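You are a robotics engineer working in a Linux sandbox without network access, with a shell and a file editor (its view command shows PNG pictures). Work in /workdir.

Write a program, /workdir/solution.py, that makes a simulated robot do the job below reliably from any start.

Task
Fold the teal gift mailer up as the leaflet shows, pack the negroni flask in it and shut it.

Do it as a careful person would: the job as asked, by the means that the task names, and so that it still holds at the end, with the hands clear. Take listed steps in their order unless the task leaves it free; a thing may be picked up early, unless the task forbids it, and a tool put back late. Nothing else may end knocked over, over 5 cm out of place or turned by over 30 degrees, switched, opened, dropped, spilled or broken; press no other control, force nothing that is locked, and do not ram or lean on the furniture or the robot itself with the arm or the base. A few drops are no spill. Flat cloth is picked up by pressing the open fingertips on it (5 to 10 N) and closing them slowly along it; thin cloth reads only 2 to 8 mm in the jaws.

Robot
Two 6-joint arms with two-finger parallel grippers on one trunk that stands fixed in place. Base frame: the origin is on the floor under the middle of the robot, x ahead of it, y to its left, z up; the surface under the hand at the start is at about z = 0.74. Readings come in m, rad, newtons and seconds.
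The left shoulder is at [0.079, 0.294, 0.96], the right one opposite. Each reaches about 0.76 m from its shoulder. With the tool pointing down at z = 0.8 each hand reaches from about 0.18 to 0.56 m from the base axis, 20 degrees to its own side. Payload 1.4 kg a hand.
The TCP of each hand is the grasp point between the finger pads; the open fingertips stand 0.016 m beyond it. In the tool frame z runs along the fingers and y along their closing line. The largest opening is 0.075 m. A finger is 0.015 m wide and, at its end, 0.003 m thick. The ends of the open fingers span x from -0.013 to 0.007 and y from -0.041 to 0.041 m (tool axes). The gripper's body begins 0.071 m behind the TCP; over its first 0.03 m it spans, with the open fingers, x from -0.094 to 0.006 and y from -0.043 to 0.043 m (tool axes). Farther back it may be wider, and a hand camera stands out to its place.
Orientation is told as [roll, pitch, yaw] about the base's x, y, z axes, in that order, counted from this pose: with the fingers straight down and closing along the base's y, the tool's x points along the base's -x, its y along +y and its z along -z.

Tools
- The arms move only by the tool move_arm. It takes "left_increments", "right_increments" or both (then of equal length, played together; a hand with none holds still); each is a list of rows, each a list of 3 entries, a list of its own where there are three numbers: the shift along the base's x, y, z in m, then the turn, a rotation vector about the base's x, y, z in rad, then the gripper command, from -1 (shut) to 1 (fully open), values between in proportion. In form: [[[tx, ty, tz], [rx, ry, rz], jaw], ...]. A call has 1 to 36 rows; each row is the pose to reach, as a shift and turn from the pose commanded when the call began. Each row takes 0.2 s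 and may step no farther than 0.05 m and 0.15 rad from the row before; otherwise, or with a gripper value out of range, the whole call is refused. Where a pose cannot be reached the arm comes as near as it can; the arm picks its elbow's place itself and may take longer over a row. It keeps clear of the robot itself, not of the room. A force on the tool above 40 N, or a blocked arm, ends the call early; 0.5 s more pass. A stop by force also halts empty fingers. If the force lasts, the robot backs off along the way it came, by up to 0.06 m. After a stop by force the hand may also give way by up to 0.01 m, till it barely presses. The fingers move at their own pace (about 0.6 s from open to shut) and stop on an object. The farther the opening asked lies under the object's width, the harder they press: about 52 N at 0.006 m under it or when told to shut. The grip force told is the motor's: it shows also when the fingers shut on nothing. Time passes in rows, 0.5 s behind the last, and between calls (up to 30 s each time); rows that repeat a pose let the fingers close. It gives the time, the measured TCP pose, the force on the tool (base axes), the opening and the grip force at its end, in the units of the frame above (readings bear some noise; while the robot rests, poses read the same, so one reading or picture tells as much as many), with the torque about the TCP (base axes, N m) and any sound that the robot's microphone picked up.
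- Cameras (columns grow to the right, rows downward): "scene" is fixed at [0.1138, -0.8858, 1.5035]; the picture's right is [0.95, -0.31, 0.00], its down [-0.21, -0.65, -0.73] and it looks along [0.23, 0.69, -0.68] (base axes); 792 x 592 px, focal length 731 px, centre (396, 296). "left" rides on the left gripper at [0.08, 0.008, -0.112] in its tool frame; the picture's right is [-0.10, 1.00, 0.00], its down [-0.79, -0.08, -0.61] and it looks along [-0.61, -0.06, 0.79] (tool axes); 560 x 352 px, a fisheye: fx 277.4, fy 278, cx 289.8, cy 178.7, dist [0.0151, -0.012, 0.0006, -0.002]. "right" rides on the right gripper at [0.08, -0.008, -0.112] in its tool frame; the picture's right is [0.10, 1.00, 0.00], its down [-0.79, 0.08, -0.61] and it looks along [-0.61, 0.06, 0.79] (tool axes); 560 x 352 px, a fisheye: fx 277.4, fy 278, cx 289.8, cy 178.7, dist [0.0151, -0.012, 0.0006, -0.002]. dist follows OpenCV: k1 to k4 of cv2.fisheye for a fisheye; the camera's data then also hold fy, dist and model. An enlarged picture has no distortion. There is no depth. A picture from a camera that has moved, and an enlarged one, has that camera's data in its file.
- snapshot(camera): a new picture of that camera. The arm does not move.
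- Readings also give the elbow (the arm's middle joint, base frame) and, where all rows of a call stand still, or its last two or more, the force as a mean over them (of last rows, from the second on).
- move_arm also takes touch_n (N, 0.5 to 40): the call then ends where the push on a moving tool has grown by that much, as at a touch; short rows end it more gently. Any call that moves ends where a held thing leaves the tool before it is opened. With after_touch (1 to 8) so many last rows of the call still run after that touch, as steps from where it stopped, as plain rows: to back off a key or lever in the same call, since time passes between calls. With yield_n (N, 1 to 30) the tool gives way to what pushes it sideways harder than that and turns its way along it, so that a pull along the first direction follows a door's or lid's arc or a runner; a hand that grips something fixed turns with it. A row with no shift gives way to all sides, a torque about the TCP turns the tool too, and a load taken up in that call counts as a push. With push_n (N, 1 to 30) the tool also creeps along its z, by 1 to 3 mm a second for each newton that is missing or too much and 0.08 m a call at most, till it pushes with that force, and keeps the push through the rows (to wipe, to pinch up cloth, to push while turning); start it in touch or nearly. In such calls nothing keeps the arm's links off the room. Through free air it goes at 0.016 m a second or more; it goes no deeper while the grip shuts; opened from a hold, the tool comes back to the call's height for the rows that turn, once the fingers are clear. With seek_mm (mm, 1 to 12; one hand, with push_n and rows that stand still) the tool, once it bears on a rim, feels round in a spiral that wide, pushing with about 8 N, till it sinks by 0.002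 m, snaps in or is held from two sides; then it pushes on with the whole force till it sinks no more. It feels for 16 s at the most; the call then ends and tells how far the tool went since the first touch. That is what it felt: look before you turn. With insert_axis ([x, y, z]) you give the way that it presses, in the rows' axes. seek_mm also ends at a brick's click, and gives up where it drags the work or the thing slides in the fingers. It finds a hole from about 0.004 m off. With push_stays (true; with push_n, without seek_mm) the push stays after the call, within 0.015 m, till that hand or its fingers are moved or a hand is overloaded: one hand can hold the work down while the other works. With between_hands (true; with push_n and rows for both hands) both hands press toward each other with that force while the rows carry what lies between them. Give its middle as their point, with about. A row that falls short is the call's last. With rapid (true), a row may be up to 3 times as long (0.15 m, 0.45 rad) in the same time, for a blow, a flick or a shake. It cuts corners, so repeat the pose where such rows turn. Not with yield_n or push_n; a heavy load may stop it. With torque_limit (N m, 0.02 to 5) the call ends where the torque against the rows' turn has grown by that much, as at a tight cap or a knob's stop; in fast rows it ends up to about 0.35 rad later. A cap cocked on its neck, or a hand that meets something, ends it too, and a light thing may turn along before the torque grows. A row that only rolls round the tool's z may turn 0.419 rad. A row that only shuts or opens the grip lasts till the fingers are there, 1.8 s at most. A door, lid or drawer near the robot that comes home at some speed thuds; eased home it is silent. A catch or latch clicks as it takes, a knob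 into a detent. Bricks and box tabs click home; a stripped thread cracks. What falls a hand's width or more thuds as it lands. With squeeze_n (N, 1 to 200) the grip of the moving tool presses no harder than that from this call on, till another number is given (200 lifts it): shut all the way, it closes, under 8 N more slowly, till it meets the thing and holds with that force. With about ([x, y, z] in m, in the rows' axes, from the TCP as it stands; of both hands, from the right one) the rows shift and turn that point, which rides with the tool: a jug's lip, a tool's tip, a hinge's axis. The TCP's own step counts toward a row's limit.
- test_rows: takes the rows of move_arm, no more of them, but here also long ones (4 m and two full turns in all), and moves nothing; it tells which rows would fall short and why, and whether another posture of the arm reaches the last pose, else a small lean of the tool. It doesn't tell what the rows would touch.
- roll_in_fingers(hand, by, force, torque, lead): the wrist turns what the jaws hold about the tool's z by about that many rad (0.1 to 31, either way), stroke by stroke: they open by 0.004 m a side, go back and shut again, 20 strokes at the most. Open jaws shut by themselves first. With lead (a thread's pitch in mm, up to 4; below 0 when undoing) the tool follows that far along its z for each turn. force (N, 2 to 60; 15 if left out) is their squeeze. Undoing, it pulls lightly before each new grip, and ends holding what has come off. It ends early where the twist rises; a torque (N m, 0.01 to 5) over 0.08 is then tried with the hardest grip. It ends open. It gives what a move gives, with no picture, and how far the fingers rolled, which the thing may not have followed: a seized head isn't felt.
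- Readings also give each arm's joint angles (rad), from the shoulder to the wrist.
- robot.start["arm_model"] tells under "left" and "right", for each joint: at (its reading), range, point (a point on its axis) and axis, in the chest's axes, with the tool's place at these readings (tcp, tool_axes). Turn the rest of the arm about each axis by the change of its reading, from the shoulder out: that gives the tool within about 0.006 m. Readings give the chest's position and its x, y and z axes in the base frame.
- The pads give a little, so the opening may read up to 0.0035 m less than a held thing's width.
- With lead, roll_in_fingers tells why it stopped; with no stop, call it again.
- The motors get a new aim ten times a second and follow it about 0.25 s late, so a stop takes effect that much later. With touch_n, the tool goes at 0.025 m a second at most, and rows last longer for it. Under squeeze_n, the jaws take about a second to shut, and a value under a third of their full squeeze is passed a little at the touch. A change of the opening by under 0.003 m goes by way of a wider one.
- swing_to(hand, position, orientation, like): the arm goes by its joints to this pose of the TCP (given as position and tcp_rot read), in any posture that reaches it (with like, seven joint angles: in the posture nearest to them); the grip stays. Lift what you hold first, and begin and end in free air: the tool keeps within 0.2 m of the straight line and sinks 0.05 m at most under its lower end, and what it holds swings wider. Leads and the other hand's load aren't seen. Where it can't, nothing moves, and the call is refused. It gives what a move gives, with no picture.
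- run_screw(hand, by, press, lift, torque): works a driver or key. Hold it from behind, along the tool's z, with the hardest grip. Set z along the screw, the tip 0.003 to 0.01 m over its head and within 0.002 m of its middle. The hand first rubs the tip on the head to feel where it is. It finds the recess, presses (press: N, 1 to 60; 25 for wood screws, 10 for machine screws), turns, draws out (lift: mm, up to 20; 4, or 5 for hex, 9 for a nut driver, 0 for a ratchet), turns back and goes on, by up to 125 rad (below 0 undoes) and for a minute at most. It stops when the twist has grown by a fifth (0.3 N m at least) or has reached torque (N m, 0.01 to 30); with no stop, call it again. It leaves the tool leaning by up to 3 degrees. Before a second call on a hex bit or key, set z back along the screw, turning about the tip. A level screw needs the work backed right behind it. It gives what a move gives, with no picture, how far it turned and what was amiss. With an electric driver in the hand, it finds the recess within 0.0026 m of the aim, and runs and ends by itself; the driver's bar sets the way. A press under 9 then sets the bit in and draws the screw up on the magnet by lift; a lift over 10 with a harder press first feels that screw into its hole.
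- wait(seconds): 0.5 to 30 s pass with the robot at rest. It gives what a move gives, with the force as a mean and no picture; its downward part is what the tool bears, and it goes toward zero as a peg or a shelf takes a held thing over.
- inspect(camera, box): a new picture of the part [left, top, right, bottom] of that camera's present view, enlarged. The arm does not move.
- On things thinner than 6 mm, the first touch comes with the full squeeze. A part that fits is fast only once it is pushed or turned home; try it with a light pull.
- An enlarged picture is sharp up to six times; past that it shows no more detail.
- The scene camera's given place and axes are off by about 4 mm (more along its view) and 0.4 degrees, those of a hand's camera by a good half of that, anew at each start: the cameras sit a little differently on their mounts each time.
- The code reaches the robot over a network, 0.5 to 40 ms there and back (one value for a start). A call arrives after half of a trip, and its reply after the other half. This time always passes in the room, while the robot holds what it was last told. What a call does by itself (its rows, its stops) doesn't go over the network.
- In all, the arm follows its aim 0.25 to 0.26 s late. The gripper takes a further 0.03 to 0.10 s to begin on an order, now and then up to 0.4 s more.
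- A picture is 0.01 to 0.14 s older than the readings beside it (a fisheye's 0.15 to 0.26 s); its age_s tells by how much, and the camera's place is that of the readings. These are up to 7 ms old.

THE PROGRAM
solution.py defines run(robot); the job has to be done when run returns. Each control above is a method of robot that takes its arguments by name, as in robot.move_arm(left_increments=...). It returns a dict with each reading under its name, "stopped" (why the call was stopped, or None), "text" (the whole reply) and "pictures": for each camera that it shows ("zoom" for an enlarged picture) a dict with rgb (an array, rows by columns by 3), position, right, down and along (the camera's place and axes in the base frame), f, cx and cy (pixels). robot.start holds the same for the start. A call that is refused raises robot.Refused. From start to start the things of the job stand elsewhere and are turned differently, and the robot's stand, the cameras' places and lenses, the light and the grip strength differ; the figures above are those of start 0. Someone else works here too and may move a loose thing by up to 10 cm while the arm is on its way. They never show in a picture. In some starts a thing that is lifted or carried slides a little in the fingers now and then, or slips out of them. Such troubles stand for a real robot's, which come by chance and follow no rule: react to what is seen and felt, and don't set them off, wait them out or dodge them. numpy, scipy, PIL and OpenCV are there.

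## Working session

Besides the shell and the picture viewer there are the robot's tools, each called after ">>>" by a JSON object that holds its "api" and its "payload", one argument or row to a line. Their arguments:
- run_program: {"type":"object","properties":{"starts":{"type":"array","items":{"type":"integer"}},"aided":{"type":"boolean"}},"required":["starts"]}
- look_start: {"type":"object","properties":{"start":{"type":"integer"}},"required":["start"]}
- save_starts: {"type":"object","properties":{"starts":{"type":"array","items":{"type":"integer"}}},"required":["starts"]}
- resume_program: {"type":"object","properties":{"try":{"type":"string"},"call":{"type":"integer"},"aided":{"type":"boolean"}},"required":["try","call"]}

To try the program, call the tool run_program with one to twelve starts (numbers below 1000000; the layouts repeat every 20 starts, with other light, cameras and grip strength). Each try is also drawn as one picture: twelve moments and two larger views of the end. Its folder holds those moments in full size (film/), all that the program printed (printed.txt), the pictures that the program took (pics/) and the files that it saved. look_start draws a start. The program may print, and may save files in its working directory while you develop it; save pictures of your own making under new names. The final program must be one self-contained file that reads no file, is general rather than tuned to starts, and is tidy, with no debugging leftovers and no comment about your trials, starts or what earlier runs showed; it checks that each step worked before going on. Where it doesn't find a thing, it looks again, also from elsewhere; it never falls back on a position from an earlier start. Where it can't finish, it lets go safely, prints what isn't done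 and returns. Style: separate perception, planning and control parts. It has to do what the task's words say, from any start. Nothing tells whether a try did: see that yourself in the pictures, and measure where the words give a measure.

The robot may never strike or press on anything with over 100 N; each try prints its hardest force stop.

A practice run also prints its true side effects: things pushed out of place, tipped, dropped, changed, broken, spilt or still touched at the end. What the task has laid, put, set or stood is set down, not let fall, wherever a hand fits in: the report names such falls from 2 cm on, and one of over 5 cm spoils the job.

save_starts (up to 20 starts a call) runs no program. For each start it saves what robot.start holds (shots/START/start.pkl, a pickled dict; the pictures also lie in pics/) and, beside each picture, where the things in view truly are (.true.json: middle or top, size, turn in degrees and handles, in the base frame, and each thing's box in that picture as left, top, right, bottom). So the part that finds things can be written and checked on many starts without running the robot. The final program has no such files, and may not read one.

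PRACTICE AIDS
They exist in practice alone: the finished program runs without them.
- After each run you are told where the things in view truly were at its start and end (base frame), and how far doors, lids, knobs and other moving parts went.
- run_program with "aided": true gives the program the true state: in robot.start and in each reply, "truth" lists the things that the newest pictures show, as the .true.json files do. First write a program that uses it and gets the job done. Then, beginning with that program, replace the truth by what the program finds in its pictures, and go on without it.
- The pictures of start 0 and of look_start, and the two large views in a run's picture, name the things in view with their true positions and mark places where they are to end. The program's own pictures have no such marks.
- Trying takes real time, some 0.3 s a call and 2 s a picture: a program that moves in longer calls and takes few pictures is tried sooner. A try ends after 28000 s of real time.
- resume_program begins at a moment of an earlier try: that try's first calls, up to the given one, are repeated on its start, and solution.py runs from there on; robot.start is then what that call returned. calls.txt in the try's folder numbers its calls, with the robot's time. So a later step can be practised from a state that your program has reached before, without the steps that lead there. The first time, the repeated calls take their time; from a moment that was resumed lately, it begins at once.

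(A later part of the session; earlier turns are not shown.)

>>> {"api": "run_program", "payload": {
  "starts": [22,23,24,25,26,27,28,29,34,36,38,39],
  "aided": true
}}

```text
start 22: the program ran to its end; ended at 149 s after 116 calls; force stops 0; side effects: negroni broken; picture: runs/087_start22/film.png
truly, at the start (base frame, m): teal gift mailer middle [0.309, -0.126, 0.741], turned -106.0 degrees; negroni flask middle [0.425, 0.216, 0.753], turned -114.0 degrees; teal gift mailer inside top [0.313, -0.127, 0.743], turned -106.0 degrees; teal gift mailer front wall middle [0.231, -0.105, 0.741], turned to 0.0 degrees (shut 90.0, open 0.0); teal gift mailer back wall middle [0.388, -0.148, 0.741], turned to -0.0 degrees (shut 90.0, open 0.0); teal gift mailer right outer wall middle [0.276, -0.243, 0.741], turned to -0.0 degrees (shut 90.0, open 0.0); teal gift mailer right front ear middle [0.201, -0.214, 0.741], turned to -0.0 degrees (shut 90.0, open 0.0); teal gift mailer right back ear middle [0.356, -0.257, 0.741], turned to 0.0 degrees (shut 90.0, open 0.0); teal gift mailer right wall top middle [0.268, -0.273, 0.741], turned to 0.0 degrees (shut 90.0, open 0.0); teal gift mailer left outer wall middle [0.341, -0.01, 0.741], turned to -0.0 degrees (shut 90.0, open 0.0); teal gift mailer left front ear middle [0.262, 0.005, 0.741], turned to -0.0 degrees (shut 90.0, open 0.0); teal gift mailer right inner wall middle [0.26, -0.302, 0.741], turned to 0.0 degrees (shut 90.0, open 0.0); teal gift mailer left back ear middle [0.417, -0.038, 0.741], turned to 0.0 degrees (shut 90.0, open 0.0); teal gift mailer lid middle [0.464, -0.17, 0.741], turned to -0.0 degrees (shut 90.0, open 0.0); teal gift mailer left wall top middle [0.35, 0.02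, 0.741], turned to 0.0 degrees (shut 90.0, open 0.0); teal gift mailer right lid wing middle [0.438, -0.268, 0.741], turned to 0.0 degrees (shut 90.0, open 0.0)
truly, at the end (base frame, m): teal gift mailer middle [0.408, 0.179, 0.742], turned -17.0 degrees; teal gift mailer inside top [0.409, 0.183, 0.743], turned -17.0 degrees; teal gift mailer left front ear middle [0.297, 0.147, 0.775], turned to 74.1 degrees (shut 90.0, open 0.0); teal gift mailer left outer wall middle [0.292, 0.215, 0.742], turned to -0.0 degrees (shut 90.0, open 0.0); teal gift mailer left wall top middle [0.263, 0.224, 0.742], turned to 0.1 degrees (shut 90.0, open 0.0); teal gift mailer left inner wall middle [0.234, 0.233, 0.742], turned to -0.1 degrees (shut 90.0, open 0.0); teal gift mailer left back ear middle [0.323, 0.289, 0.742], turned to 0.3 degrees (shut 90.0, open 0.0); teal gift mailer front wall middle [0.385, 0.106, 0.757], turned to 33.8 degrees (shut 90.0, open 0.0); teal gift mailer back wall middle [0.432, 0.257, 0.742], turned to -0.0 degrees (shut 90.0, open 0.0); teal gift mailer left lid wing middle [0.358, 0.364, 0.742], turned to 0.1 degrees (shut 90.0, open 0.0); teal gift mailer lid middle [0.456, 0.333, 0.742], turned to -0.0 degrees (shut 90.0, open 0.0); teal gift mailer right front ear middle [0.494, 0.073, 0.756], turned to 0.4 degrees (shut 90.0, open 0.0); teal gift mailer right outer wall middle [0.524, 0.143, 0.742], turned to 0.2 degrees (shut 90.0, open 0.0); teal gift mailer right back ear middle [0.54, 0.222, 0.742], turned to 1.2 degrees (shut 90.0, open 0.0); teal gift mailer right wall top middle [0.553, 0.134, 0.742], turned to 1.1 degrees (shut 90.0, open 0.0); teal gift mailer tuck flap middle [0.478, 0.406, 0.742], turned to 0.0 degrees (shut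 90.0, open 0.0)
truly, parts that move: teal gift mailer front wall turns from 90 (shut) to 0 (open) degrees: 0 at the start, 0 to 34.6 on the way, 33.8 at the end; teal gift mailer back wall turns from 90 (shut) to 0 (open) degrees: -0 at the start, -0 to -0 on the way, -0 at the end; teal gift mailer right outer wall turns from 90 (shut) to 0 (open) degrees: -0 at the start, -0 to 0.5 on the way, 0.2 at the end; teal gift mailer right front ear turns from 90 (shut) to 0 (open) degrees: -0 at the start, -0 to 0.4 on the way, 0.4 at the end; teal gift mailer right back ear turns from 90 (shut) to 0 (open) degrees: 0 at the start, 0 to 1.3 on the way, 1.2 at the end; teal gift mailer right wall top turns from 90 (shut) to 0 (open) degrees: 0 at the start, 0 to 1.2 on the way, 1.1 at the end; teal gift mailer left outer wall turns from 90 (shut) to 0 (open) degrees: -0 at the start, -0 to 0.1 on the way, -0 at the end; teal gift mailer left front ear turns from 90 (shut) to 0 (open) degrees: -0 at the start, -0 to 141.9 on the way, 74.1 at the end
VARIANT 0

start 23: the program ran to its end; ended at 127 s after 96 calls; force stops 0; side effects: negroni on the floor; picture: runs/087_start23/film.png
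truly, at the start (base frame, m): teal gift mailer middle [0.431, -0.011, 0.741], turned -53.0 degrees; negroni flask middle [0.429, 0.241, 0.753], turned -36.0 degrees; teal gift mailer inside top [0.434, -0.008, 0.743], turned -53.0 degrees; teal gift mailer left inner wall middle [0.322, 0.135, 0.741], turned to 0.0 degrees (shut 90.0, open 0.0); teal gift mailer left wall top middle [0.34, 0.11, 0.741], turned to 0.0 degrees (shut 90.0, open 0.0); teal gift mailer left back ear middle [0.427, 0.128, 0.741], turned to 0.0 degrees (shut 90.0, open 0.0); teal gift mailer left outer wall middle [0.359, 0.086, 0.741], turned to -0.0 degrees (shut 90.0, open 0.0); teal gift mailer front wall middle [0.366, -0.06, 0.741], turned to 0.0 degrees (shut 90.0, open 0.0); teal gift mailer left lid wing middle [0.5, 0.168, 0.741], turned to 0.0 degrees (shut 90.0, open 0.0); teal gift mailer left front ear middle [0.299, 0.032, 0.741], turned to -0.0 degrees (shut 90.0, open 0.0); teal gift mailer right front ear middle [0.435, -0.15, 0.741], turned to -0.0 degrees (shut 90.0, open 0.0); teal gift mailer back wall middle [0.497, 0.038, 0.741], turned to -0.0 degrees (shut 90.0, open 0.0); teal gift mailer lid middle [0.56, 0.086, 0.741], turned to -0.0 degrees (shut 90.0, open 0.0); teal gift mailer right outer wall middle [0.504, -0.108, 0.741], turned to -0.0 degrees (shut 90.0, open 0.0); teal gift mailer right wall top middle [0.523, -0.132, 0.741], turned to 0.0 degrees (shut 90.0, open 0.0); teal gift mailer tuck flap middle [0.621, 0.132, 0.741], turned to -0.0 degrees (shut 90.0, open 0.0)
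truly, at the end (base frame, m): teal gift mailer middle [0.401, 0.213, 0.742], turned 0.0 degrees; negroni flask middle [0.125, 0.439, 0.013], turned -66.0 degrees; teal gift mailer inside top [0.401, 0.217, 0.743], turned 0.0 degrees; teal gift mailer left front ear middle [0.307, 0.147, 0.774], turned to 79.9 degrees (shut 90.0, open 0.0); teal gift mailer left outer wall middle [0.28, 0.213, 0.742], turned to 0.1 degrees (shut 90.0, open 0.0); teal gift mailer left wall top middle [0.249, 0.213, 0.742], turned to 0.3 degrees (shut 90.0, open 0.0); teal gift mailer left inner wall middle [0.219, 0.213, 0.742], turned to 0.0 degrees (shut 90.0, open 0.0); teal gift mailer left back ear middle [0.287, 0.293, 0.742], turned to 0.2 degrees (shut 90.0, open 0.0); teal gift mailer front wall middle [0.401, 0.135, 0.754], turned to 27.8 degrees (shut 90.0, open 0.0); teal gift mailer back wall middle [0.401, 0.295, 0.742], turned to -0.0 degrees (shut 90.0, open 0.0); teal gift mailer left lid wing middle [0.299, 0.375, 0.742], turned to 0.1 degrees (shut 90.0, open 0.0); teal gift mailer lid middle [0.401, 0.374, 0.742], turned to 0.0 degrees (shut 90.0, open 0.0); teal gift mailer right front ear middle [0.515, 0.136, 0.754], turned to 0.0 degrees (shut 90.0, open 0.0); teal gift mailer right outer wall middle [0.522, 0.213, 0.742], turned to -0.0 degrees (shut 90.0, open 0.0); teal gift mailer right back ear middle [0.515, 0.293, 0.742], turned to 1.1 degrees (shut 90.0, open 0.0); teal gift mailer right wall top middle [0.553, 0.213, 0.742], turned to 0.2 degrees (shut 90.0, open 0.0)
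truly, parts that move: teal gift mailer left inner wall turns from 90 (shut) to 0 (open) degrees: 0 at the start, 0 to 0 on the way, 0 at the end; teal gift mailer left wall top turns from 90 (shut) to 0 (open) degrees: 0 at the start, 0 to 0.3 on the way, 0.3 at the end; teal gift mailer left back ear turns from 90 (shut) to 0 (open) degrees: 0 at the start, 0 to 0.2 on the way, 0.2 at the end; teal gift mailer left outer wall turns from 90 (shut) to 0 (open) degrees: -0 at the start, -0 to 0.1 on the way, 0.1 at the end; teal gift mailer front wall turns from 90 (shut) to 0 (open) degrees: 0 at the start, 0 to 30 on the way, 27.8 at the end; teal gift mailer left lid wing turns from 90 (shut) to 0 (open) degrees: 0 at the start, 0 to 0.1 on the way, 0.1 at the end; teal gift mailer left front ear turns from 90 (shut) to 0 (open) degrees: -0 at the start, -0 to 139 on the way, 79.9 at the end; teal gift mailer right front ear turns from 90 (shut) to 0 (open) degrees: -0 at the start, -0.1 to 0.1 on the way, 0 at the end
VARIANT 3

start 24: the program ran to its end; ended at 479 s after 304 calls; force stops 0; side effects: none; picture: runs/087_start24/film.png
truly, at the start (base frame, m): teal gift mailer middle [0.343, -0.178, 0.741], turned -65.0 degrees; negroni flask middle [0.522, 0.067, 0.753], turned 84.0 degrees; teal gift mailer inside top [0.347, -0.177, 0.743], turned -65.0 degrees; teal gift mailer right front ear middle [0.318, -0.315, 0.741], turned to -0.0 degrees (shut 90.0, open 0.0); teal gift mailer left inner wall middle [0.267, -0.013, 0.741], turned to 0.0 degrees (shut 90.0, open 0.0); teal gift mailer right outer wall middle [0.394, -0.288, 0.741], turned to -0.0 degrees (shut 90.0, open 0.0); teal gift mailer left wall top middle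 [0.279, -0.041, 0.741], turned to 0.0 degrees (shut 90.0, open 0.0); teal gift mailer right wall top middle [0.407, -0.316, 0.741], turned to 0.0 degrees (shut 90.0, open 0.0); teal gift mailer left outer wall middle [0.292, -0.069, 0.741], turned to -0.0 degrees (shut 90.0, open 0.0); teal gift mailer right inner wall middle [0.42, -0.344, 0.741], turned to 0.0 degrees (shut 90.0, open 0.0); teal gift mailer front wall middle [0.269, -0.212, 0.741], turned to 0.0 degrees (shut 90.0, open 0.0); teal gift mailer left back ear middle [0.368, -0.042, 0.741], turned to 0.0 degrees (shut 90.0, open 0.0); teal gift mailer right back ear middle [0.464, -0.248, 0.741], turned to 0.0 degrees (shut 90.0, open 0.0); teal gift mailer left front ear middle [0.223, -0.109, 0.741], turned to -0.0 degrees (shut 90.0, open 0.0); teal gift mailer left lid wing middle [0.448, -0.018, 0.741], turned to 0.0 degrees (shut 90.0, open 0.0); teal gift mailer back wall middle [0.417, -0.144, 0.741], turned to -0.0 degrees (shut 90.0, open 0.0)
truly, at the end (base frame, m): teal gift mailer middle [0.377, 0.048, 0.741], turned -90.0 degrees; negroni flask middle [0.566, 0.337, 0.753], turned 90.0 degrees; teal gift mailer inside top [0.381, 0.048, 0.743], turned -90.0 degrees; teal gift mailer right front ear middle [0.343, -0.047, 0.77], turned to 77.0 degrees (shut 90.0, open 0.0); teal gift mailer left front ear middle [0.344, 0.143, 0.77], turned to 76.6 degrees (shut 90.0, open 0.0); teal gift mailer left inner wall middle [0.378, 0.226, 0.757], turned to 3.9 degrees (shut 90.0, open 0.0); teal gift mailer right wall top middle [0.377, -0.104, 0.742], turned to 1.0 degrees (shut 90.0, open 0.0); teal gift mailer left wall top middle [0.378, 0.199, 0.743], turned to 23.1 degrees (shut 90.0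, open 0.0); teal gift mailer right outer wall middle [0.377, -0.073, 0.742], turned to 0.2 degrees (shut 90.0, open 0.0); teal gift mailer right inner wall middle [0.377, -0.134, 0.743], turned to 1.0 degrees (shut 90.0, open 0.0); teal gift mailer left outer wall middle [0.378, 0.169, 0.742], turned to 0.3 degrees (shut 90.0, open 0.0); teal gift mailer left back ear middle [0.417, 0.141, 0.773], turned to 82.3 degrees (shut 90.0, open 0.0); teal gift mailer left lid wing middle [0.464, 0.15, 0.845], turned to 1.1 degrees (shut 90.0, open 0.0); teal gift mailer right back ear middle [0.417, -0.045, 0.773], turned to 83.3 degrees (shut 90.0, open 0.0); teal gift mailer right lid wing middle [0.464, -0.054, 0.845], turned to 1.1 degrees (shut 90.0, open 0.0); teal gift mailer front wall middle [0.321, 0.048, 0.769], turned to 84.3 degrees (shut 90.0, open 0.0)
truly, parts that move: teal gift mailer right front ear turns from 90 (shut) to 0 (open) degrees: -0 at the start, -13.7 to 134.1 on the way, 77 at the end; teal gift mailer left inner wall turns from 90 (shut) to 0 (open) degrees: 0 at the start, 0 to 16.6 on the way, 3.9 at the end; teal gift mailer right outer wall turns from 90 (shut) to 0 (open) degrees: -0 at the start, -0 to 1.9 on the way, 0.2 at the end; teal gift mailer left wall top turns from 90 (shut) to 0 (open) degrees: 0 at the start, -0.4 to 48.1 on the way, 23.1 at the end; teal gift mailer right wall top turns from 90 (shut) to 0 (open) degrees: 0 at the start, 0 to 1.3 on the way, 1 at the end; teal gift mailer left outer wall turns from 90 (shut) to 0 (open) degrees: -0 at the start, -8.4 to 5.9 on the way, 0.3 at the end; teal gift mailer right inner wall turns from 90 (shut) to 0 (open) degrees: 0 at the start, 0 to 1.3 on the way, 1 at the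 end; teal gift mailer front wall turns from 90 (shut) to 0 (open) degrees: 0 at the start, 0 to 141.3 on the way, 84.3 at the end
VARIANT 0

start 25: the program ran to its end; ended at 723 s after 439 calls; force stops 0; side effects: none; picture: runs/087_start25/film.png
truly, at the start (base frame, m): teal gift mailer middle [0.244, 0.042, 0.741], turned -101.0 degrees; negroni flask middle [0.391, 0.204, 0.753], turned 153.0 degrees; teal gift mailer inside top [0.248, 0.041, 0.743], turned -101.0 degrees; teal gift mailer right back ear middle [0.302, -0.085, 0.741], turned to 0.0 degrees (shut 90.0, open 0.0); teal gift mailer right outer wall middle [0.221, -0.077, 0.741], turned to -0.0 degrees (shut 90.0, open 0.0); teal gift mailer right wall top middle [0.216, -0.107, 0.741], turned to 0.0 degrees (shut 90.0, open 0.0); teal gift mailer back wall middle [0.324, 0.026, 0.741], turned to -0.0 degrees (shut 90.0, open 0.0); teal gift mailer right inner wall middle [0.21, -0.137, 0.741], turned to 0.0 degrees (shut 90.0, open 0.0); teal gift mailer right lid wing middle [0.384, -0.089, 0.741], turned to 0.0 degrees (shut 90.0, open 0.0); teal gift mailer right front ear middle [0.144, -0.055, 0.741], turned to -0.0 degrees (shut 90.0, open 0.0); teal gift mailer left inner wall middle [0.278, 0.221, 0.741], turned to 0.0 degrees (shut 90.0, open 0.0); teal gift mailer lid middle [0.403, 0.012, 0.741], turned to -0.0 degrees (shut 90.0, open 0.0); teal gift mailer front wall middle [0.164, 0.057, 0.741], turned to -0.0 degrees (shut 90.0, open 0.0); teal gift mailer left wall top middle [0.272, 0.191, 0.741], turned to 0.0 degrees (shut 90.0, open 0.0); teal gift mailer left outer wall middle [0.267, 0.161, 0.741], turned to 0.0 degrees (shut 90.0, open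 0.0); teal gift mailer left back ear middle [0.344, 0.138, 0.741], turned to -0.0 degrees (shut 90.0, open 0.0)
truly, at the end (base frame, m): teal gift mailer right wall top middle [0.393, -0.016, 0.796], turned to 93.3 degrees (shut 90.0, open 0.0); teal gift mailer left wall top middle [0.385, 0.164, 0.797], turned to 81.6 degrees (shut 90.0, open 0.0); teal gift mailer right lid wing middle [0.393, -0.009, 0.774], turned to 87.6 degrees (shut 90.0, open 0.0); teal gift mailer right outer wall middle [0.393, -0.02, 0.769], turned to 89.5 degrees (shut 90.0, open 0.0); teal gift mailer right inner wall middle [0.392, -0.013, 0.769], turned to 87.1 degrees (shut 90.0, open 0.0); teal gift mailer left lid wing middle [0.385, 0.156, 0.774], turned to 88.9 degrees (shut 90.0, open 0.0); teal gift mailer left outer wall middle [0.385, 0.167, 0.769], turned to 89.5 degrees (shut 90.0, open 0.0); teal gift mailer left inner wall middle [0.385, 0.16, 0.77], turned to 97.6 degrees (shut 90.0, open 0.0); teal gift mailer lid middle [0.389, 0.074, 0.794], turned to 91.3 degrees (shut 90.0, open 0.0); teal gift mailer front wall middle [0.334, 0.071, 0.769], turned to 88.3 degrees (shut 90.0, open 0.0); teal gift mailer tuck flap middle [0.337, 0.072, 0.768], turned to 88.2 degrees (shut 90.0, open 0.0); teal gift mailer back wall middle [0.442, 0.076, 0.769], turned to 91.2 degrees (shut 90.0, open 0.0); mailer leaflet middle [0.561, -0.391, 0.873], turned -105.0 degrees
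truly, parts that move: teal gift mailer right back ear turns from 90 (shut) to 0 (open) degrees: 0 at the start, -3.3 to 147.4 on the way, 89.5 at the end; teal gift mailer right outer wall turns from 90 (shut) to 0 (open) degrees: -0 at the start, -0 to 90.5 on the way, 89.5 at the end; teal gift mailer right wall top turns from 90 (shut) to 0 (open) degrees: 0 at the start, 0 to 98.5 on the way, 93.3 at the end; teal gift mailer back wall turns from 90 (shut) to 0 (open) degrees: -0 at the start, -0 to 137 on the way, 91.2 at the end; teal gift mailer right inner wall turns from 90 (shut) to 0 (open) degrees: 0 at the start, 0 to 108.9 on the way, 87.1 at the end; teal gift mailer right lid wing turns from 90 (shut) to 0 (open) degrees: 0 at the start, 0 to 150.5 on the way, 87.6 at the end; teal gift mailer right front ear turns from 90 (shut) to 0 (open) degrees: -0 at the start, -22.1 to 139.3 on the way, 89.5 at the end; teal gift mailer left inner wall turns from 90 (shut) to 0 (open) degrees: 0 at the start, 0 to 107.6 on the way, 97.6 at the end
VARIANT 1

start 26: the program ran to its end; ended at 147 s after 113 calls; force stops 0; side effects: none; picture: runs/087_start26/film.png
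truly, at the start (base frame, m): teal gift mailer middle [0.323, -0.154, 0.741], turned -92.0 degrees; negroni flask middle [0.421, 0.186, 0.753], turned -140.0 degrees; teal gift mailer inside top [0.327, -0.154, 0.743], turned -92.0 degrees; teal gift mailer left inner wall middle [0.328, 0.028, 0.741], turned to 0.0 degrees (shut 90.0, open 0.0); teal gift mailer left wall top middle [0.327, -0.002, 0.741], turned to 0.0 degrees (shut 90.0, open 0.0); teal gift mailer left outer wall middle [0.327, -0.033, 0.741], turned to -0.0 degrees (shut 90.0, open 0.0); teal gift mailer right outer wall middle [0.32, -0.275, 0.741], turned to -0.0 degrees (shut 90.0, open 0.0); teal gift mailer left front ear middle [0.246, -0.038, 0.741], turned to -0.0 degrees (shut 90.0, open 0.0); teal gift mailer left back ear middle [0.406, -0.043, 0.741], turned to 0.0 degrees (shut 90.0, open 0.0); teal gift mailer right wall top middle [0.319, -0.306, 0.741], turned to 0.0 degrees (shut 90.0, open 0.0); teal gift mailer right back ear middle [0.4, -0.27, 0.741], turned to 0.0 degrees (shut 90.0, open 0.0); teal gift mailer right front ear middle [0.24, -0.265, 0.741], turned to -0.0 degrees (shut 90.0, open 0.0); teal gift mailer right inner wall middle [0.318, -0.336, 0.741], turned to 0.0 degrees (shut 90.0, open 0.0); teal gift mailer back wall middle [0.405, -0.156, 0.741], turned to -0.0 degrees (shut 90.0, open 0.0); teal gift mailer front wall middle [0.242, -0.152, 0.741], turned to 0.0 degrees (shut 90.0, open 0.0); teal gift mailer right lid wing middle [0.483, -0.26, 0.741], turned to 0.0 degrees (shut 90.0, open 0.0)
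truly, at the end (base frame, m): teal gift mailer middle [0.422, 0.181, 0.742], turned -9.0 degrees; negroni flask middle [0.511, 0.471, 0.753], turned -90.0 degrees; teal gift mailer inside top [0.423, 0.185, 0.744], turned -9.0 degrees; teal gift mailer left front ear middle [0.312, 0.134, 0.775], turned to 59.8 degrees (shut 90.0, open 0.0); teal gift mailer left outer wall middle [0.303, 0.2, 0.742], turned to -1.7 degrees (shut 90.0, open 0.0); teal gift mailer left wall top middle [0.272, 0.205, 0.742], turned to 0.6 degrees (shut 90.0, open 0.0); teal gift mailer left inner wall middle [0.242, 0.21, 0.742], turned to 0.4 degrees (shut 90.0, open 0.0); teal gift mailer left back ear middle [0.322, 0.278, 0.743], turned to 0.7 degrees (shut 90.0, open 0.0); teal gift mailer front wall middle [0.41, 0.106, 0.757], turned to 33.9 degrees (shut 90.0, open 0.0); teal gift mailer back wall middle [0.435, 0.262, 0.742], turned to -0.0 degrees (shut 90.0, open 0.0); teal gift mailer left lid wing middle [0.347, 0.357, 0.743], turned to 0.0 degrees (shut 90.0, open 0.0); teal gift mailer lid middle [0.447, 0.341, 0.742], turned to 0.2 degrees (shut 90.0, open 0.0); teal gift mailer right front ear middle [0.523, 0.089, 0.756], turned to 0.8 degrees (shut 90.0, open 0.0); teal gift mailer right outer wall middle [0.542, 0.162, 0.742], turned to 0.5 degrees (shut 90.0, open 0.0); teal gift mailer right back ear middle [0.547, 0.243, 0.742], turned to 1.3 degrees (shut 90.0, open 0.0); teal gift mailer tuck flap middle [0.459, 0.416, 0.742], turned to -0.3 degrees (shut 90.0, open 0.0)
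truly, parts that move: teal gift mailer left inner wall turns from 90 (shut) to 0 (open) degrees: 0 at the start, 0 to 0.4 on the way, 0.4 at the end; teal gift mailer left wall top turns from 90 (shut) to 0 (open) degrees: 0 at the start, -0.3 to 0.6 on the way, 0.6 at the end; teal gift mailer left outer wall turns from 90 (shut) to 0 (open) degrees: -0 at the start, -1.7 to 0.1 on the way, -1.7 at the end; teal gift mailer right outer wall turns from 90 (shut) to 0 (open) degrees: -0 at the start, -0 to 0.6 on the way, 0.5 at the end; teal gift mailer left front ear turns from 90 (shut) to 0 (open) degrees: -0 at the start, -0 to 105.7 on the way, 59.8 at the end; teal gift mailer left back ear turns from 90 (shut) to 0 (open) degrees: 0 at the start, 0 to 0.7 on the way, 0.7 at the end; teal gift mailer right wall top turns from 90 (shut) to 0 (open) degrees: 0 at the start, 0 to 0.5 on the way, 0.5 at the end; teal gift mailer right back ear turns from 90 (shut) to 0 (open) degrees: 0 at the start, 0 to 1.3 on the way, 1.3 at the end
VARIANT 0

start 27: the program ran to its end; ended at 167 s after 137 calls; force stops 0; side effects: negroni on the floor; picture: runs/087_start27/film.png
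truly, at the start (base frame, m): teal gift mailer middle [0.293, 0.015, 0.741], turned -43.0 degrees; negroni flask middle [0.306, 0.305, 0.753], turned -49.0 degrees; teal gift mailer inside top [0.296, 0.018, 0.743], turned -43.0 degrees; teal gift mailer front wall middle [0.238, -0.045, 0.741], turned to 0.0 degrees (shut 90.0, open 0.0); teal gift mailer right front ear middle [0.322, -0.121, 0.741], turned to -0.0 degrees (shut 90.0, open 0.0); teal gift mailer right outer wall middle [0.382, -0.067, 0.741], turned to -0.0 degrees (shut 90.0, open 0.0); teal gift mailer right wall top middle [0.405, -0.088, 0.741], turned to 0.0 degrees (shut 90.0, open 0.0); teal gift mailer back wall middle [0.349, 0.075, 0.741], turned to -0.0 degrees (shut 90.0, open 0.0); teal gift mailer left front ear middle [0.155, 0.033, 0.741], turned to -0.0 degrees (shut 90.0, open 0.0); teal gift mailer left outer wall middle [0.204, 0.097, 0.741], turned to -0.0 degrees (shut 90.0, open 0.0); teal gift mailer right back ear middle [0.431, -0.003, 0.741], turned to 0.0 degrees (shut 90.0, open 0.0); teal gift mailer right inner wall middle [0.427, -0.109, 0.741], turned to 0.0 degrees (shut 90.0, open 0.0); teal gift mailer left lid wing middle [0.328, 0.203, 0.741], turned to 0.0 degrees (shut 90.0, open 0.0); teal gift mailer left wall top middle [0.181, 0.118, 0.741], turned to -0.0 degrees (shut 90.0, open 0.0); teal gift mailer left back ear middle [0.264, 0.151, 0.741], turned to 0.0 degrees (shut 90.0, open 0.0); teal gift mailer lid middle [0.403, 0.133, 0.741], turned to -0.0 degrees (shut 90.0, open 0.0)
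truly, at the end (base frame, m): teal gift mailer middle [0.407, 0.206, 0.742], turned -2.0 degrees; teal gift mailer inside top [0.407, 0.21, 0.743], turned -2.0 degrees; teal gift mailer left front ear middle [0.311, 0.143, 0.774], turned to 79.4 degrees (shut 90.0, open 0.0); teal gift mailer left outer wall middle [0.286, 0.21, 0.742], turned to 0.3 degrees (shut 90.0, open 0.0); teal gift mailer left wall top middle [0.256, 0.211, 0.742], turned to 0.1 degrees (shut 90.0, open 0.0); teal gift mailer left inner wall middle [0.225, 0.212, 0.742], turned to -0.0 degrees (shut 90.0, open 0.0); teal gift mailer left back ear middle [0.296, 0.29, 0.742], turned to 0.4 degrees (shut 90.0, open 0.0); teal gift mailer front wall middle [0.405, 0.128, 0.754], turned to 27.7 degrees (shut 90.0, open 0.0); teal gift mailer back wall middle [0.41, 0.288, 0.742], turned to -0.0 degrees (shut 90.0, open 0.0); teal gift mailer left lid wing middle [0.311, 0.372, 0.742], turned to 0.3 degrees (shut 90.0, open 0.0); teal gift mailer lid middle [0.413, 0.368, 0.742], turned to 0.0 degrees (shut 90.0, open 0.0); teal gift mailer right front ear middle [0.518, 0.125, 0.754], turned to 0.1 degrees (shut 90.0, open 0.0); teal gift mailer right outer wall middle [0.528, 0.202, 0.742], turned to -0.0 degrees (shut 90.0, open 0.0); teal gift mailer right back ear middle [0.523, 0.283, 0.742], turned to 1.2 degrees (shut 90.0, open 0.0); teal gift mailer right wall top middle [0.559, 0.201, 0.742], turned to 0.4 degrees (shut 90.0, open 0.0); teal gift mailer tuck flap middle [0.415, 0.444, 0.742], turned to 0.0 degrees (shut 90.0, open 0.0)
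truly, parts that move: teal gift mailer front wall turns from 90 (shut) to 0 (open) degrees: 0 at the start, 0 to 31.9 on the way, 27.7 at the end; teal gift mailer right front ear turns from 90 (shut) to 0 (open) degrees: -0 at the start, -0 to 0.1 on the way, 0.1 at the end; teal gift mailer right outer wall turns from 90 (shut) to 0 (open) degrees: -0 at the start, -0 to 0.1 on the way, -0 at the end; teal gift mailer right wall top turns from 90 (shut) to 0 (open) degrees: 0 at the start, 0 to 0.4 on the way, 0.4 at the end; teal gift mailer back wall turns from 90 (shut) to 0 (open) degrees: -0 at the start, -0.1 to -0 on the way, -0 at the end; teal gift mailer left front ear turns from 90 (shut) to 0 (open) degrees: -0 at the start, -0 to 138.1 on the way, 79.4 at the end; teal gift mailer left outer wall turns from 90 (shut) to 0 (open) degrees: -0 at the start, -0 to 0.3 on the way, 0.3 at the end; teal gift mailer right back ear turns from 90 (shut) to 0 (open) degrees: 0 at the start, 0 to 1.2 on the way, 1.2 at the end
VARIANT 3

start 28: the program ran to its end; ended at 738 s after 455 calls; force stops 1, the hardest at 40 N; side effects: none; picture: runs/087_start28/film.png
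truly, at the start (base frame, m): teal gift mailer middle [0.255, -0.125, 0.741], turned -122.0 degrees; negroni flask middle [0.279, 0.32, 0.753], turned 46.0 degrees; teal gift mailer inside top [0.258, -0.127, 0.743], turned -122.0 degrees; teal gift mailer left inner wall middle [0.35, 0.031, 0.741], turned to 0.0 degrees (shut 90.0, open 0.0); teal gift mailer left wall top middle [0.334, 0.005, 0.741], turned to 0.0 degrees (shut 90.0, open 0.0); teal gift mailer left front ear middle [0.246, 0.014, 0.741], turned to -0.0 degrees (shut 90.0, open 0.0); teal gift mailer back wall middle [0.324, -0.167, 0.741], turned to -0.0 degrees (shut 90.0, open 0.0); teal gift mailer left outer wall middle [0.318, -0.021, 0.741], turned to -0.0 degrees (shut 90.0, open 0.0); teal gift mailer right back ear middle [0.264, -0.263, 0.741], turned to 0.0 degrees (shut 90.0, open 0.0); teal gift mailer right outer wall middle [0.191, -0.228, 0.741], turned to -0.0 degrees (shut 90.0, open 0.0); teal gift mailer lid middle [0.392, -0.209, 0.741], turned to -0.0 degrees (shut 90.0, open 0.0); teal gift mailer front wall middle [0.186, -0.082, 0.741], turned to 0.0 degrees (shut 90.0, open 0.0); teal gift mailer left back ear middle [0.382, -0.07, 0.741], turned to 0.0 degrees (shut 90.0, open 0.0); teal gift mailer right wall top middle [0.175, -0.254, 0.741], turned to 0.0 degrees (shut 90.0, open 0.0); teal gift mailer right lid wing middle [0.34, -0.296, 0.741], turned to 0.0 degrees (shut 90.0, open 0.0); teal gift mailer right front ear middle [0.127, -0.179, 0.741], turned to -0.0 degrees (shut 90.0, open 0.0)
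truly, at the end (base frame, m): teal gift mailer middle [0.397, 0.046, 0.741], turned -90.0 degrees; negroni flask middle [0.339, 0.436, 0.753], turned 91.0 degrees; teal gift mailer inside top [0.401, 0.045, 0.743], turned -90.0 degrees; teal gift mailer left inner wall middle [0.398, 0.147, 0.8], turned to 71.1 degrees (shut 90.0, open 0.0); teal gift mailer left wall top middle [0.398, 0.173, 0.788], turned to 39.5 degrees (shut 90.0, open 0.0); teal gift mailer left front ear middle [0.364, 0.139, 0.77], turned to 82.1 degrees (shut 90.0, open 0.0); teal gift mailer right front ear middle [0.361, -0.053, 0.77], turned to 66.7 degrees (shut 90.0, open 0.0); teal gift mailer left outer wall middle [0.398, 0.156, 0.763], turned to 51.9 degrees (shut 90.0, open 0.0); teal gift mailer right wall top middle [0.396, -0.106, 0.742], turned to 0.7 degrees (shut 90.0, open 0.0); teal gift mailer right outer wall middle [0.396, -0.076, 0.742], turned to 0.4 degrees (shut 90.0, open 0.0); teal gift mailer right inner wall middle [0.396, -0.137, 0.743], turned to 0.8 degrees (shut 90.0, open 0.0); teal gift mailer left back ear middle [0.434, 0.137, 0.772], turned to 84.8 degrees (shut 90.0, open 0.0); teal gift mailer right lid wing middle [0.474, -0.057, 0.847], turned to 0.4 degrees (shut 90.0, open 0.0); teal gift mailer left lid wing middle [0.476, 0.147, 0.847], turned to -2.3 degrees (shut 90.0, open 0.0); teal gift mailer right back ear middle [0.433, -0.048, 0.772], turned to 81.4 degrees (shut 90.0, open 0.0); teal gift mailer front wall middle [0.34, 0.046, 0.769], turned to 84.3 degrees (shut 90.0, open 0.0)
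truly, parts that move: teal gift mailer left inner wall turns from 90 (shut) to 0 (open) degrees: 0 at the start, 0 to 122.1 on the way, 71.1 at the end; teal gift mailer left wall top turns from 90 (shut) to 0 (open) degrees: 0 at the start, 0 to 69.8 on the way, 39.5 at the end; teal gift mailer left front ear turns from 90 (shut) to 0 (open) degrees: -0 at the start, -22.6 to 138.4 on the way, 82.1 at the end; teal gift mailer back wall turns from 90 (shut) to 0 (open) degrees: -0 at the start, -0.1 to 137.7 on the way, 91.8 at the end; teal gift mailer left outer wall turns from 90 (shut) to 0 (open) degrees: -0 at the start, -7.9 to 90.7 on the way, 51.9 at the end; teal gift mailer right back ear turns from 90 (shut) to 0 (open) degrees: 0 at the start, -5.1 to 141.4 on the way, 81.4 at the end; teal gift mailer right outer wall turns from 90 (shut) to 0 (open) degrees: -0 at the start, -0 to 1.9 on the way, 0.4 at the end; teal gift mailer lid turns from 90 (shut) to 0 (open) degrees: -0 at the start, -1.2 to 0.4 on the way, -1 at the end
VARIANT 1

start 29: the program ran to its end; ended at 152 s after 117 calls; force stops 0; side effects: none; picture: runs/087_start29/film.png
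truly, at the start (base frame, m): teal gift mailer middle [0.291, -0.1, 0.741], turned -117.0 degrees; negroni flask middle [0.364, 0.161, 0.753], turned 110.0 degrees; teal gift mailer inside top [0.294, -0.102, 0.743], turned -117.0 degrees; teal gift mailer right back ear middle [0.311, -0.238, 0.741], turned to 0.0 degrees (shut 90.0, open 0.0); teal gift mailer back wall middle [0.363, -0.137, 0.741], turned to -0.0 degrees (shut 90.0, open 0.0); teal gift mailer right lid wing middle [0.389, -0.265, 0.741], turned to 0.0 degrees (shut 90.0, open 0.0); teal gift mailer lid middle [0.434, -0.173, 0.741], turned to -0.0 degrees (shut 90.0, open 0.0); teal gift mailer right outer wall middle [0.236, -0.208, 0.741], turned to -0.0 degrees (shut 90.0, open 0.0); teal gift mailer right wall top middle [0.222, -0.236, 0.741], turned to 0.0 degrees (shut 90.0, open 0.0); teal gift mailer left inner wall middle [0.373, 0.062, 0.741], turned to 0.0 degrees (shut 90.0, open 0.0); teal gift mailer left front ear middle [0.27, 0.037, 0.741], turned to -0.0 degrees (shut 90.0, open 0.0); teal gift mailer left wall top middle [0.359, 0.035, 0.741], turned to 0.0 degrees (shut 90.0, open 0.0); teal gift mailer right inner wall middle [0.208, -0.263, 0.741], turned to 0.0 degrees (shut 90.0, open 0.0); teal gift mailer left outer wall middle [0.345, 0.008, 0.741], turned to -0.0 degrees (shut 90.0, open 0.0); teal gift mailer tuck flap middle [0.502, -0.208, 0.741], turned to -0.0 degrees (shut 90.0, open 0.0); teal gift mailer right front ear middle [0.168, -0.165, 0.741], turned to -0.0 degrees (shut 90.0, open 0.0)
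truly, at the end (base frame, m): teal gift mailer middle [0.408, 0.219, 0.741], turned -4.0 degrees; negroni flask middle [0.197, 0.468, 0.753], turned 79.0 degrees; teal gift mailer inside top [0.408, 0.223, 0.743], turned -4.0 degrees; teal gift mailer left front ear middle [0.307, 0.159, 0.774], turned to 72.5 degrees (shut 90.0, open 0.0); teal gift mailer left outer wall middle [0.287, 0.227, 0.742], turned to 0.1 degrees (shut 90.0, open 0.0); teal gift mailer left wall top middle [0.257, 0.229, 0.742], turned to 0.4 degrees (shut 90.0, open 0.0); teal gift mailer left inner wall middle [0.226, 0.232, 0.742], turned to 0.0 degrees (shut 90.0, open 0.0); teal gift mailer left back ear middle [0.3, 0.307, 0.742], turned to 0.4 degrees (shut 90.0, open 0.0); teal gift mailer front wall middle [0.403, 0.141, 0.754], turned to 28.0 degrees (shut 90.0, open 0.0); teal gift mailer back wall middle [0.414, 0.301, 0.742], turned to 0.0 degrees (shut 90.0, open 0.0); teal gift mailer left lid wing middle [0.317, 0.388, 0.742], turned to 0.2 degrees (shut 90.0, open 0.0); teal gift mailer lid middle [0.419, 0.38, 0.742], turned to 0.2 degrees (shut 90.0, open 0.0); teal gift mailer right front ear middle [0.516, 0.134, 0.754], turned to 0.1 degrees (shut 90.0, open 0.0); teal gift mailer right outer wall middle [0.529, 0.211, 0.742], turned to 0.2 degrees (shut 90.0, open 0.0); teal gift mailer right back ear middle [0.527, 0.291, 0.742], turned to 1.3 degrees (shut 90.0, open 0.0); teal gift mailer right wall top middle [0.56, 0.209, 0.742], turned to 0.2 degrees (shut 90.0, open 0.0)
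truly, parts that move: teal gift mailer right back ear turns from 90 (shut) to 0 (open) degrees: 0 at the start, 0 to 1.3 on the way, 1.3 at the end; teal gift mailer back wall turns from 90 (shut) to 0 (open) degrees: -0 at the start, -0 to -0 on the way, 0 at the end; teal gift mailer right lid wing turns from 90 (shut) to 0 (open) degrees: 0 at the start, 0 to 0.1 on the way, 0.1 at the end; teal gift mailer lid turns from 90 (shut) to 0 (open) degrees: -0 at the start, -0.1 to 0.2 on the way, 0.2 at the end; teal gift mailer right outer wall turns from 90 (shut) to 0 (open) degrees: -0 at the start, -0 to 0.5 on the way, 0.2 at the end; teal gift mailer right wall top turns from 90 (shut) to 0 (open) degrees: 0 at the start, 0 to 0.3 on the way, 0.2 at the end; teal gift mailer left inner wall turns from 90 (shut) to 0 (open) degrees: 0 at the start, 0 to 0 on the way, 0 at the end; teal gift mailer left front ear turns from 90 (shut) to 0 (open) degrees: -0 at the start, -0 to 126.6 on the way, 72.5 at the end
VARIANT 2

start 34: the program ran to its end; ended at 146 s after 113 calls; force stops 0; side effects: negroni on the floor; picture: runs/087_start34/film.png
truly, at the start (base frame, m): teal gift mailer middle [0.266, -0.096, 0.741], turned -104.0 degrees; negroni flask middle [0.283, 0.202, 0.753], turned 9.0 degrees; teal gift mailer inside top [0.27, -0.097, 0.743], turned -104.0 degrees; teal gift mailer left inner wall middle [0.311, 0.081, 0.741], turned to 0.0 degrees (shut 90.0, open 0.0); teal gift mailer left wall top middle [0.304, 0.051, 0.741], turned to 0.0 degrees (shut 90.0, open 0.0); teal gift mailer left outer wall middle [0.296, 0.021, 0.741], turned to -0.0 degrees (shut 90.0, open 0.0); teal gift mailer left front ear middle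 [0.216, 0.034, 0.741], turned to -0.0 degrees (shut 90.0, open 0.0); teal gift mailer left back ear middle [0.372, -0.006, 0.741], turned to 0.0 degrees (shut 90.0, open 0.0); teal gift mailer back wall middle [0.345, -0.116, 0.741], turned to -0.0 degrees (shut 90.0, open 0.0); teal gift mailer right back ear middle [0.315, -0.226, 0.741], turned to 0.0 degrees (shut 90.0, open 0.0); teal gift mailer right outer wall middle [0.235, -0.213, 0.741], turned to -0.0 degrees (shut 90.0, open 0.0); teal gift mailer left lid wing middle [0.448, -0.038, 0.741], turned to 0.0 degrees (shut 90.0, open 0.0); teal gift mailer right wall top middle [0.228, -0.243, 0.741], turned to 0.0 degrees (shut 90.0, open 0.0); teal gift mailer lid middle [0.422, -0.136, 0.741], turned to -0.0 degrees (shut 90.0, open 0.0); teal gift mailer right lid wing middle [0.397, -0.235, 0.741], turned to 0.0 degrees (shut 90.0, open 0.0); teal gift mailer front wall middle [0.187, -0.075, 0.741], turned to 0.0 degrees (shut 90.0, open 0.0)
truly, at the end (base frame, m): teal gift mailer middle [0.4, 0.214, 0.742], turned -3.0 degrees; teal gift mailer inside top [0.4, 0.218, 0.743], turned -3.0 degrees; teal gift mailer left front ear middle [0.302, 0.152, 0.774], turned to 79.4 degrees (shut 90.0, open 0.0); teal gift mailer left outer wall middle [0.279, 0.221, 0.742], turned to 0.1 degrees (shut 90.0, open 0.0); teal gift mailer left wall top middle [0.248, 0.222, 0.742], turned to 0.8 degrees (shut 90.0, open 0.0); teal gift mailer left inner wall middle [0.218, 0.224, 0.742], turned to -0.0 degrees (shut 90.0, open 0.0); teal gift mailer left back ear middle [0.291, 0.3, 0.742], turned to 0.3 degrees (shut 90.0, open 0.0); teal gift mailer front wall middle [0.395, 0.136, 0.754], turned to 26.9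 degrees (shut 90.0, open 0.0); teal gift mailer back wall middle [0.404, 0.295, 0.741], turned to -0.0 degrees (shut 90.0, open 0.0); teal gift mailer left lid wing middle [0.307, 0.382, 0.742], turned to 0.1 degrees (shut 90.0, open 0.0); teal gift mailer lid middle [0.409, 0.375, 0.742], turned to 0.0 degrees (shut 90.0, open 0.0); teal gift mailer right front ear middle [0.509, 0.13, 0.753], turned to 0.2 degrees (shut 90.0, open 0.0); teal gift mailer right outer wall middle [0.52, 0.207, 0.741], turned to -0.0 degrees (shut 90.0, open 0.0); teal gift mailer right back ear middle [0.517, 0.288, 0.742], turned to 0.2 degrees (shut 90.0, open 0.0); teal gift mailer right wall top middle [0.551, 0.205, 0.742], turned to 0.2 degrees (shut 90.0, open 0.0); teal gift mailer tuck flap middle [0.413, 0.451, 0.742], turned to 0.0 degrees (shut 90.0, open 0.0)
truly, parts that move: teal gift mailer left inner wall turns from 90 (shut) to 0 (open) degrees: 0 at the start, 0 to 0 on the way, -0 at the end; teal gift mailer left wall top turns from 90 (shut) to 0 (open) degrees: 0 at the start, 0 to 1.1 on the way, 0.8 at the end; teal gift mailer left outer wall turns from 90 (shut) to 0 (open) degrees: -0 at the start, -0.1 to 0.1 on the way, 0.1 at the end; teal gift mailer left front ear turns from 90 (shut) to 0 (open) degrees: -0 at the start, -0 to 138.1 on the way, 79.4 at the end; teal gift mailer left back ear turns from 90 (shut) to 0 (open) degrees: 0 at the start, 0 to 0.3 on the way, 0.3 at the end; teal gift mailer back wall turns from 90 (shut) to 0 (open) degrees: -0 at the start, -0 to -0 on the way, -0 at the end; teal gift mailer right back ear turns from 90 (shut) to 0 (open) degrees: 0 at the start, 0 to 0.2 on the way, 0.2 at the end; teal gift mailer right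 outer wall turns from 90 (shut) to 0 (open) degrees: -0 at the start, -0 to 0.1 on the way, -0 at the end
VARIANT 2

start 36: the program ran to its end; ended at 146 s after 115 calls; force stops 0; side effects: none; picture: runs/087_start36/film.png
truly, at the start (base frame, m): teal gift mailer middle [0.397, -0.118, 0.741], turned -82.0 degrees; negroni flask middle [0.596, 0.141, 0.753], turned 75.0 degrees; teal gift mailer inside top [0.401, -0.117, 0.743], turned -82.0 degrees; teal gift mailer right front ear middle [0.332, -0.241, 0.741], turned to -0.0 degrees (shut 90.0, open 0.0); teal gift mailer right outer wall middle [0.413, -0.238, 0.741], turned to -0.0 degrees (shut 90.0, open 0.0); teal gift mailer left inner wall middle [0.372, 0.063, 0.741], turned to 0.0 degrees (shut 90.0, open 0.0); teal gift mailer front wall middle [0.316, -0.129, 0.741], turned to 0.0 degrees (shut 90.0, open 0.0); teal gift mailer right wall top middle [0.417, -0.268, 0.741], turned to 0.0 degrees (shut 90.0, open 0.0); teal gift mailer left wall top middle [0.376, 0.033, 0.741], turned to 0.0 degrees (shut 90.0, open 0.0); teal gift mailer right inner wall middle [0.421, -0.298, 0.741], turned to 0.0 degrees (shut 90.0, open 0.0); teal gift mailer left outer wall middle [0.381, 0.002, 0.741], turned to -0.0 degrees (shut 90.0, open 0.0); teal gift mailer right back ear middle [0.491, -0.22, 0.741], turned to 0.0 degrees (shut 90.0, open 0.0); teal gift mailer left front ear middle [0.302, -0.016, 0.741], turned to -0.0 degrees (shut 90.0, open 0.0); teal gift mailer back wall middle [0.478, -0.107, 0.741], turned to -0.0 degrees (shut 90.0, open 0.0); teal gift mailer left back ear middle [0.461, 0.005, 0.741], turned to 0.0 degrees (shut 90.0, open 0.0); teal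 gift mailer right lid wing middle [0.571, -0.197, 0.741], turned to 0.0 degrees (shut 90.0, open 0.0)
truly, at the end (base frame, m): teal gift mailer middle [0.403, 0.176, 0.742], turned -9.0 degrees; negroni flask middle [0.417, 0.471, 0.753], turned 90.0 degrees; teal gift mailer inside top [0.403, 0.179, 0.743], turned -9.0 degrees; teal gift mailer left front ear middle [0.292, 0.125, 0.772], turned to 60.1 degrees (shut 90.0, open 0.0); teal gift mailer left outer wall middle [0.283, 0.194, 0.741], turned to -0.0 degrees (shut 90.0, open 0.0); teal gift mailer left wall top middle [0.253, 0.199, 0.741], turned to 0.2 degrees (shut 90.0, open 0.0); teal gift mailer left inner wall middle [0.223, 0.204, 0.742], turned to 0.0 degrees (shut 90.0, open 0.0); teal gift mailer left back ear middle [0.303, 0.272, 0.742], turned to 0.6 degrees (shut 90.0, open 0.0); teal gift mailer front wall middle [0.391, 0.098, 0.754], turned to 28.1 degrees (shut 90.0, open 0.0); teal gift mailer back wall middle [0.416, 0.256, 0.742], turned to -0.0 degrees (shut 90.0, open 0.0); teal gift mailer left lid wing middle [0.327, 0.352, 0.742], turned to 0.1 degrees (shut 90.0, open 0.0); teal gift mailer lid middle [0.428, 0.335, 0.742], turned to 0.2 degrees (shut 90.0, open 0.0); teal gift mailer right front ear middle [0.503, 0.082, 0.754], turned to 0.0 degrees (shut 90.0, open 0.0); teal gift mailer right outer wall middle [0.522, 0.157, 0.742], turned to 0.4 degrees (shut 90.0, open 0.0); teal gift mailer right back ear middle [0.527, 0.237, 0.742], turned to 1.3 degrees (shut 90.0, open 0.0); teal gift mailer tuck flap middle [0.44, 0.41, 0.742], turned to -0.5 degrees (shut 90.0, open 0.0)
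truly, parts that move: teal gift mailer right front ear turns from 90 (shut) to 0 (open) degrees: -0 at the start, -0 to 0.1 on the way, 0 at the end; teal gift mailer right outer wall turns from 90 (shut) to 0 (open) degrees: -0 at the start, -0 to 0.7 on the way, 0.4 at the end; teal gift mailer left inner wall turns from 90 (shut) to 0 (open) degrees: 0 at the start, 0 to 0.1 on the way, 0 at the end; teal gift mailer front wall turns from 90 (shut) to 0 (open) degrees: 0 at the start, 0 to 55.4 on the way, 28.1 at the end; teal gift mailer right wall top turns from 90 (shut) to 0 (open) degrees: 0 at the start, 0 to 0.3 on the way, 0.1 at the end; teal gift mailer left wall top turns from 90 (shut) to 0 (open) degrees: 0 at the start, -0.2 to 0.3 on the way, 0.2 at the end; teal gift mailer right inner wall turns from 90 (shut) to 0 (open) degrees: 0 at the start, 0 to 0 on the way, 0 at the end; teal gift mailer left outer wall turns from 90 (shut) to 0 (open) degrees: -0 at the start, -0 to -0 on the way, -0 at the end
VARIANT 2

start 38: the program ran to its end; ended at 747 s after 443 calls; force stops 0; side effects: none; picture: runs/087_start38/film.png
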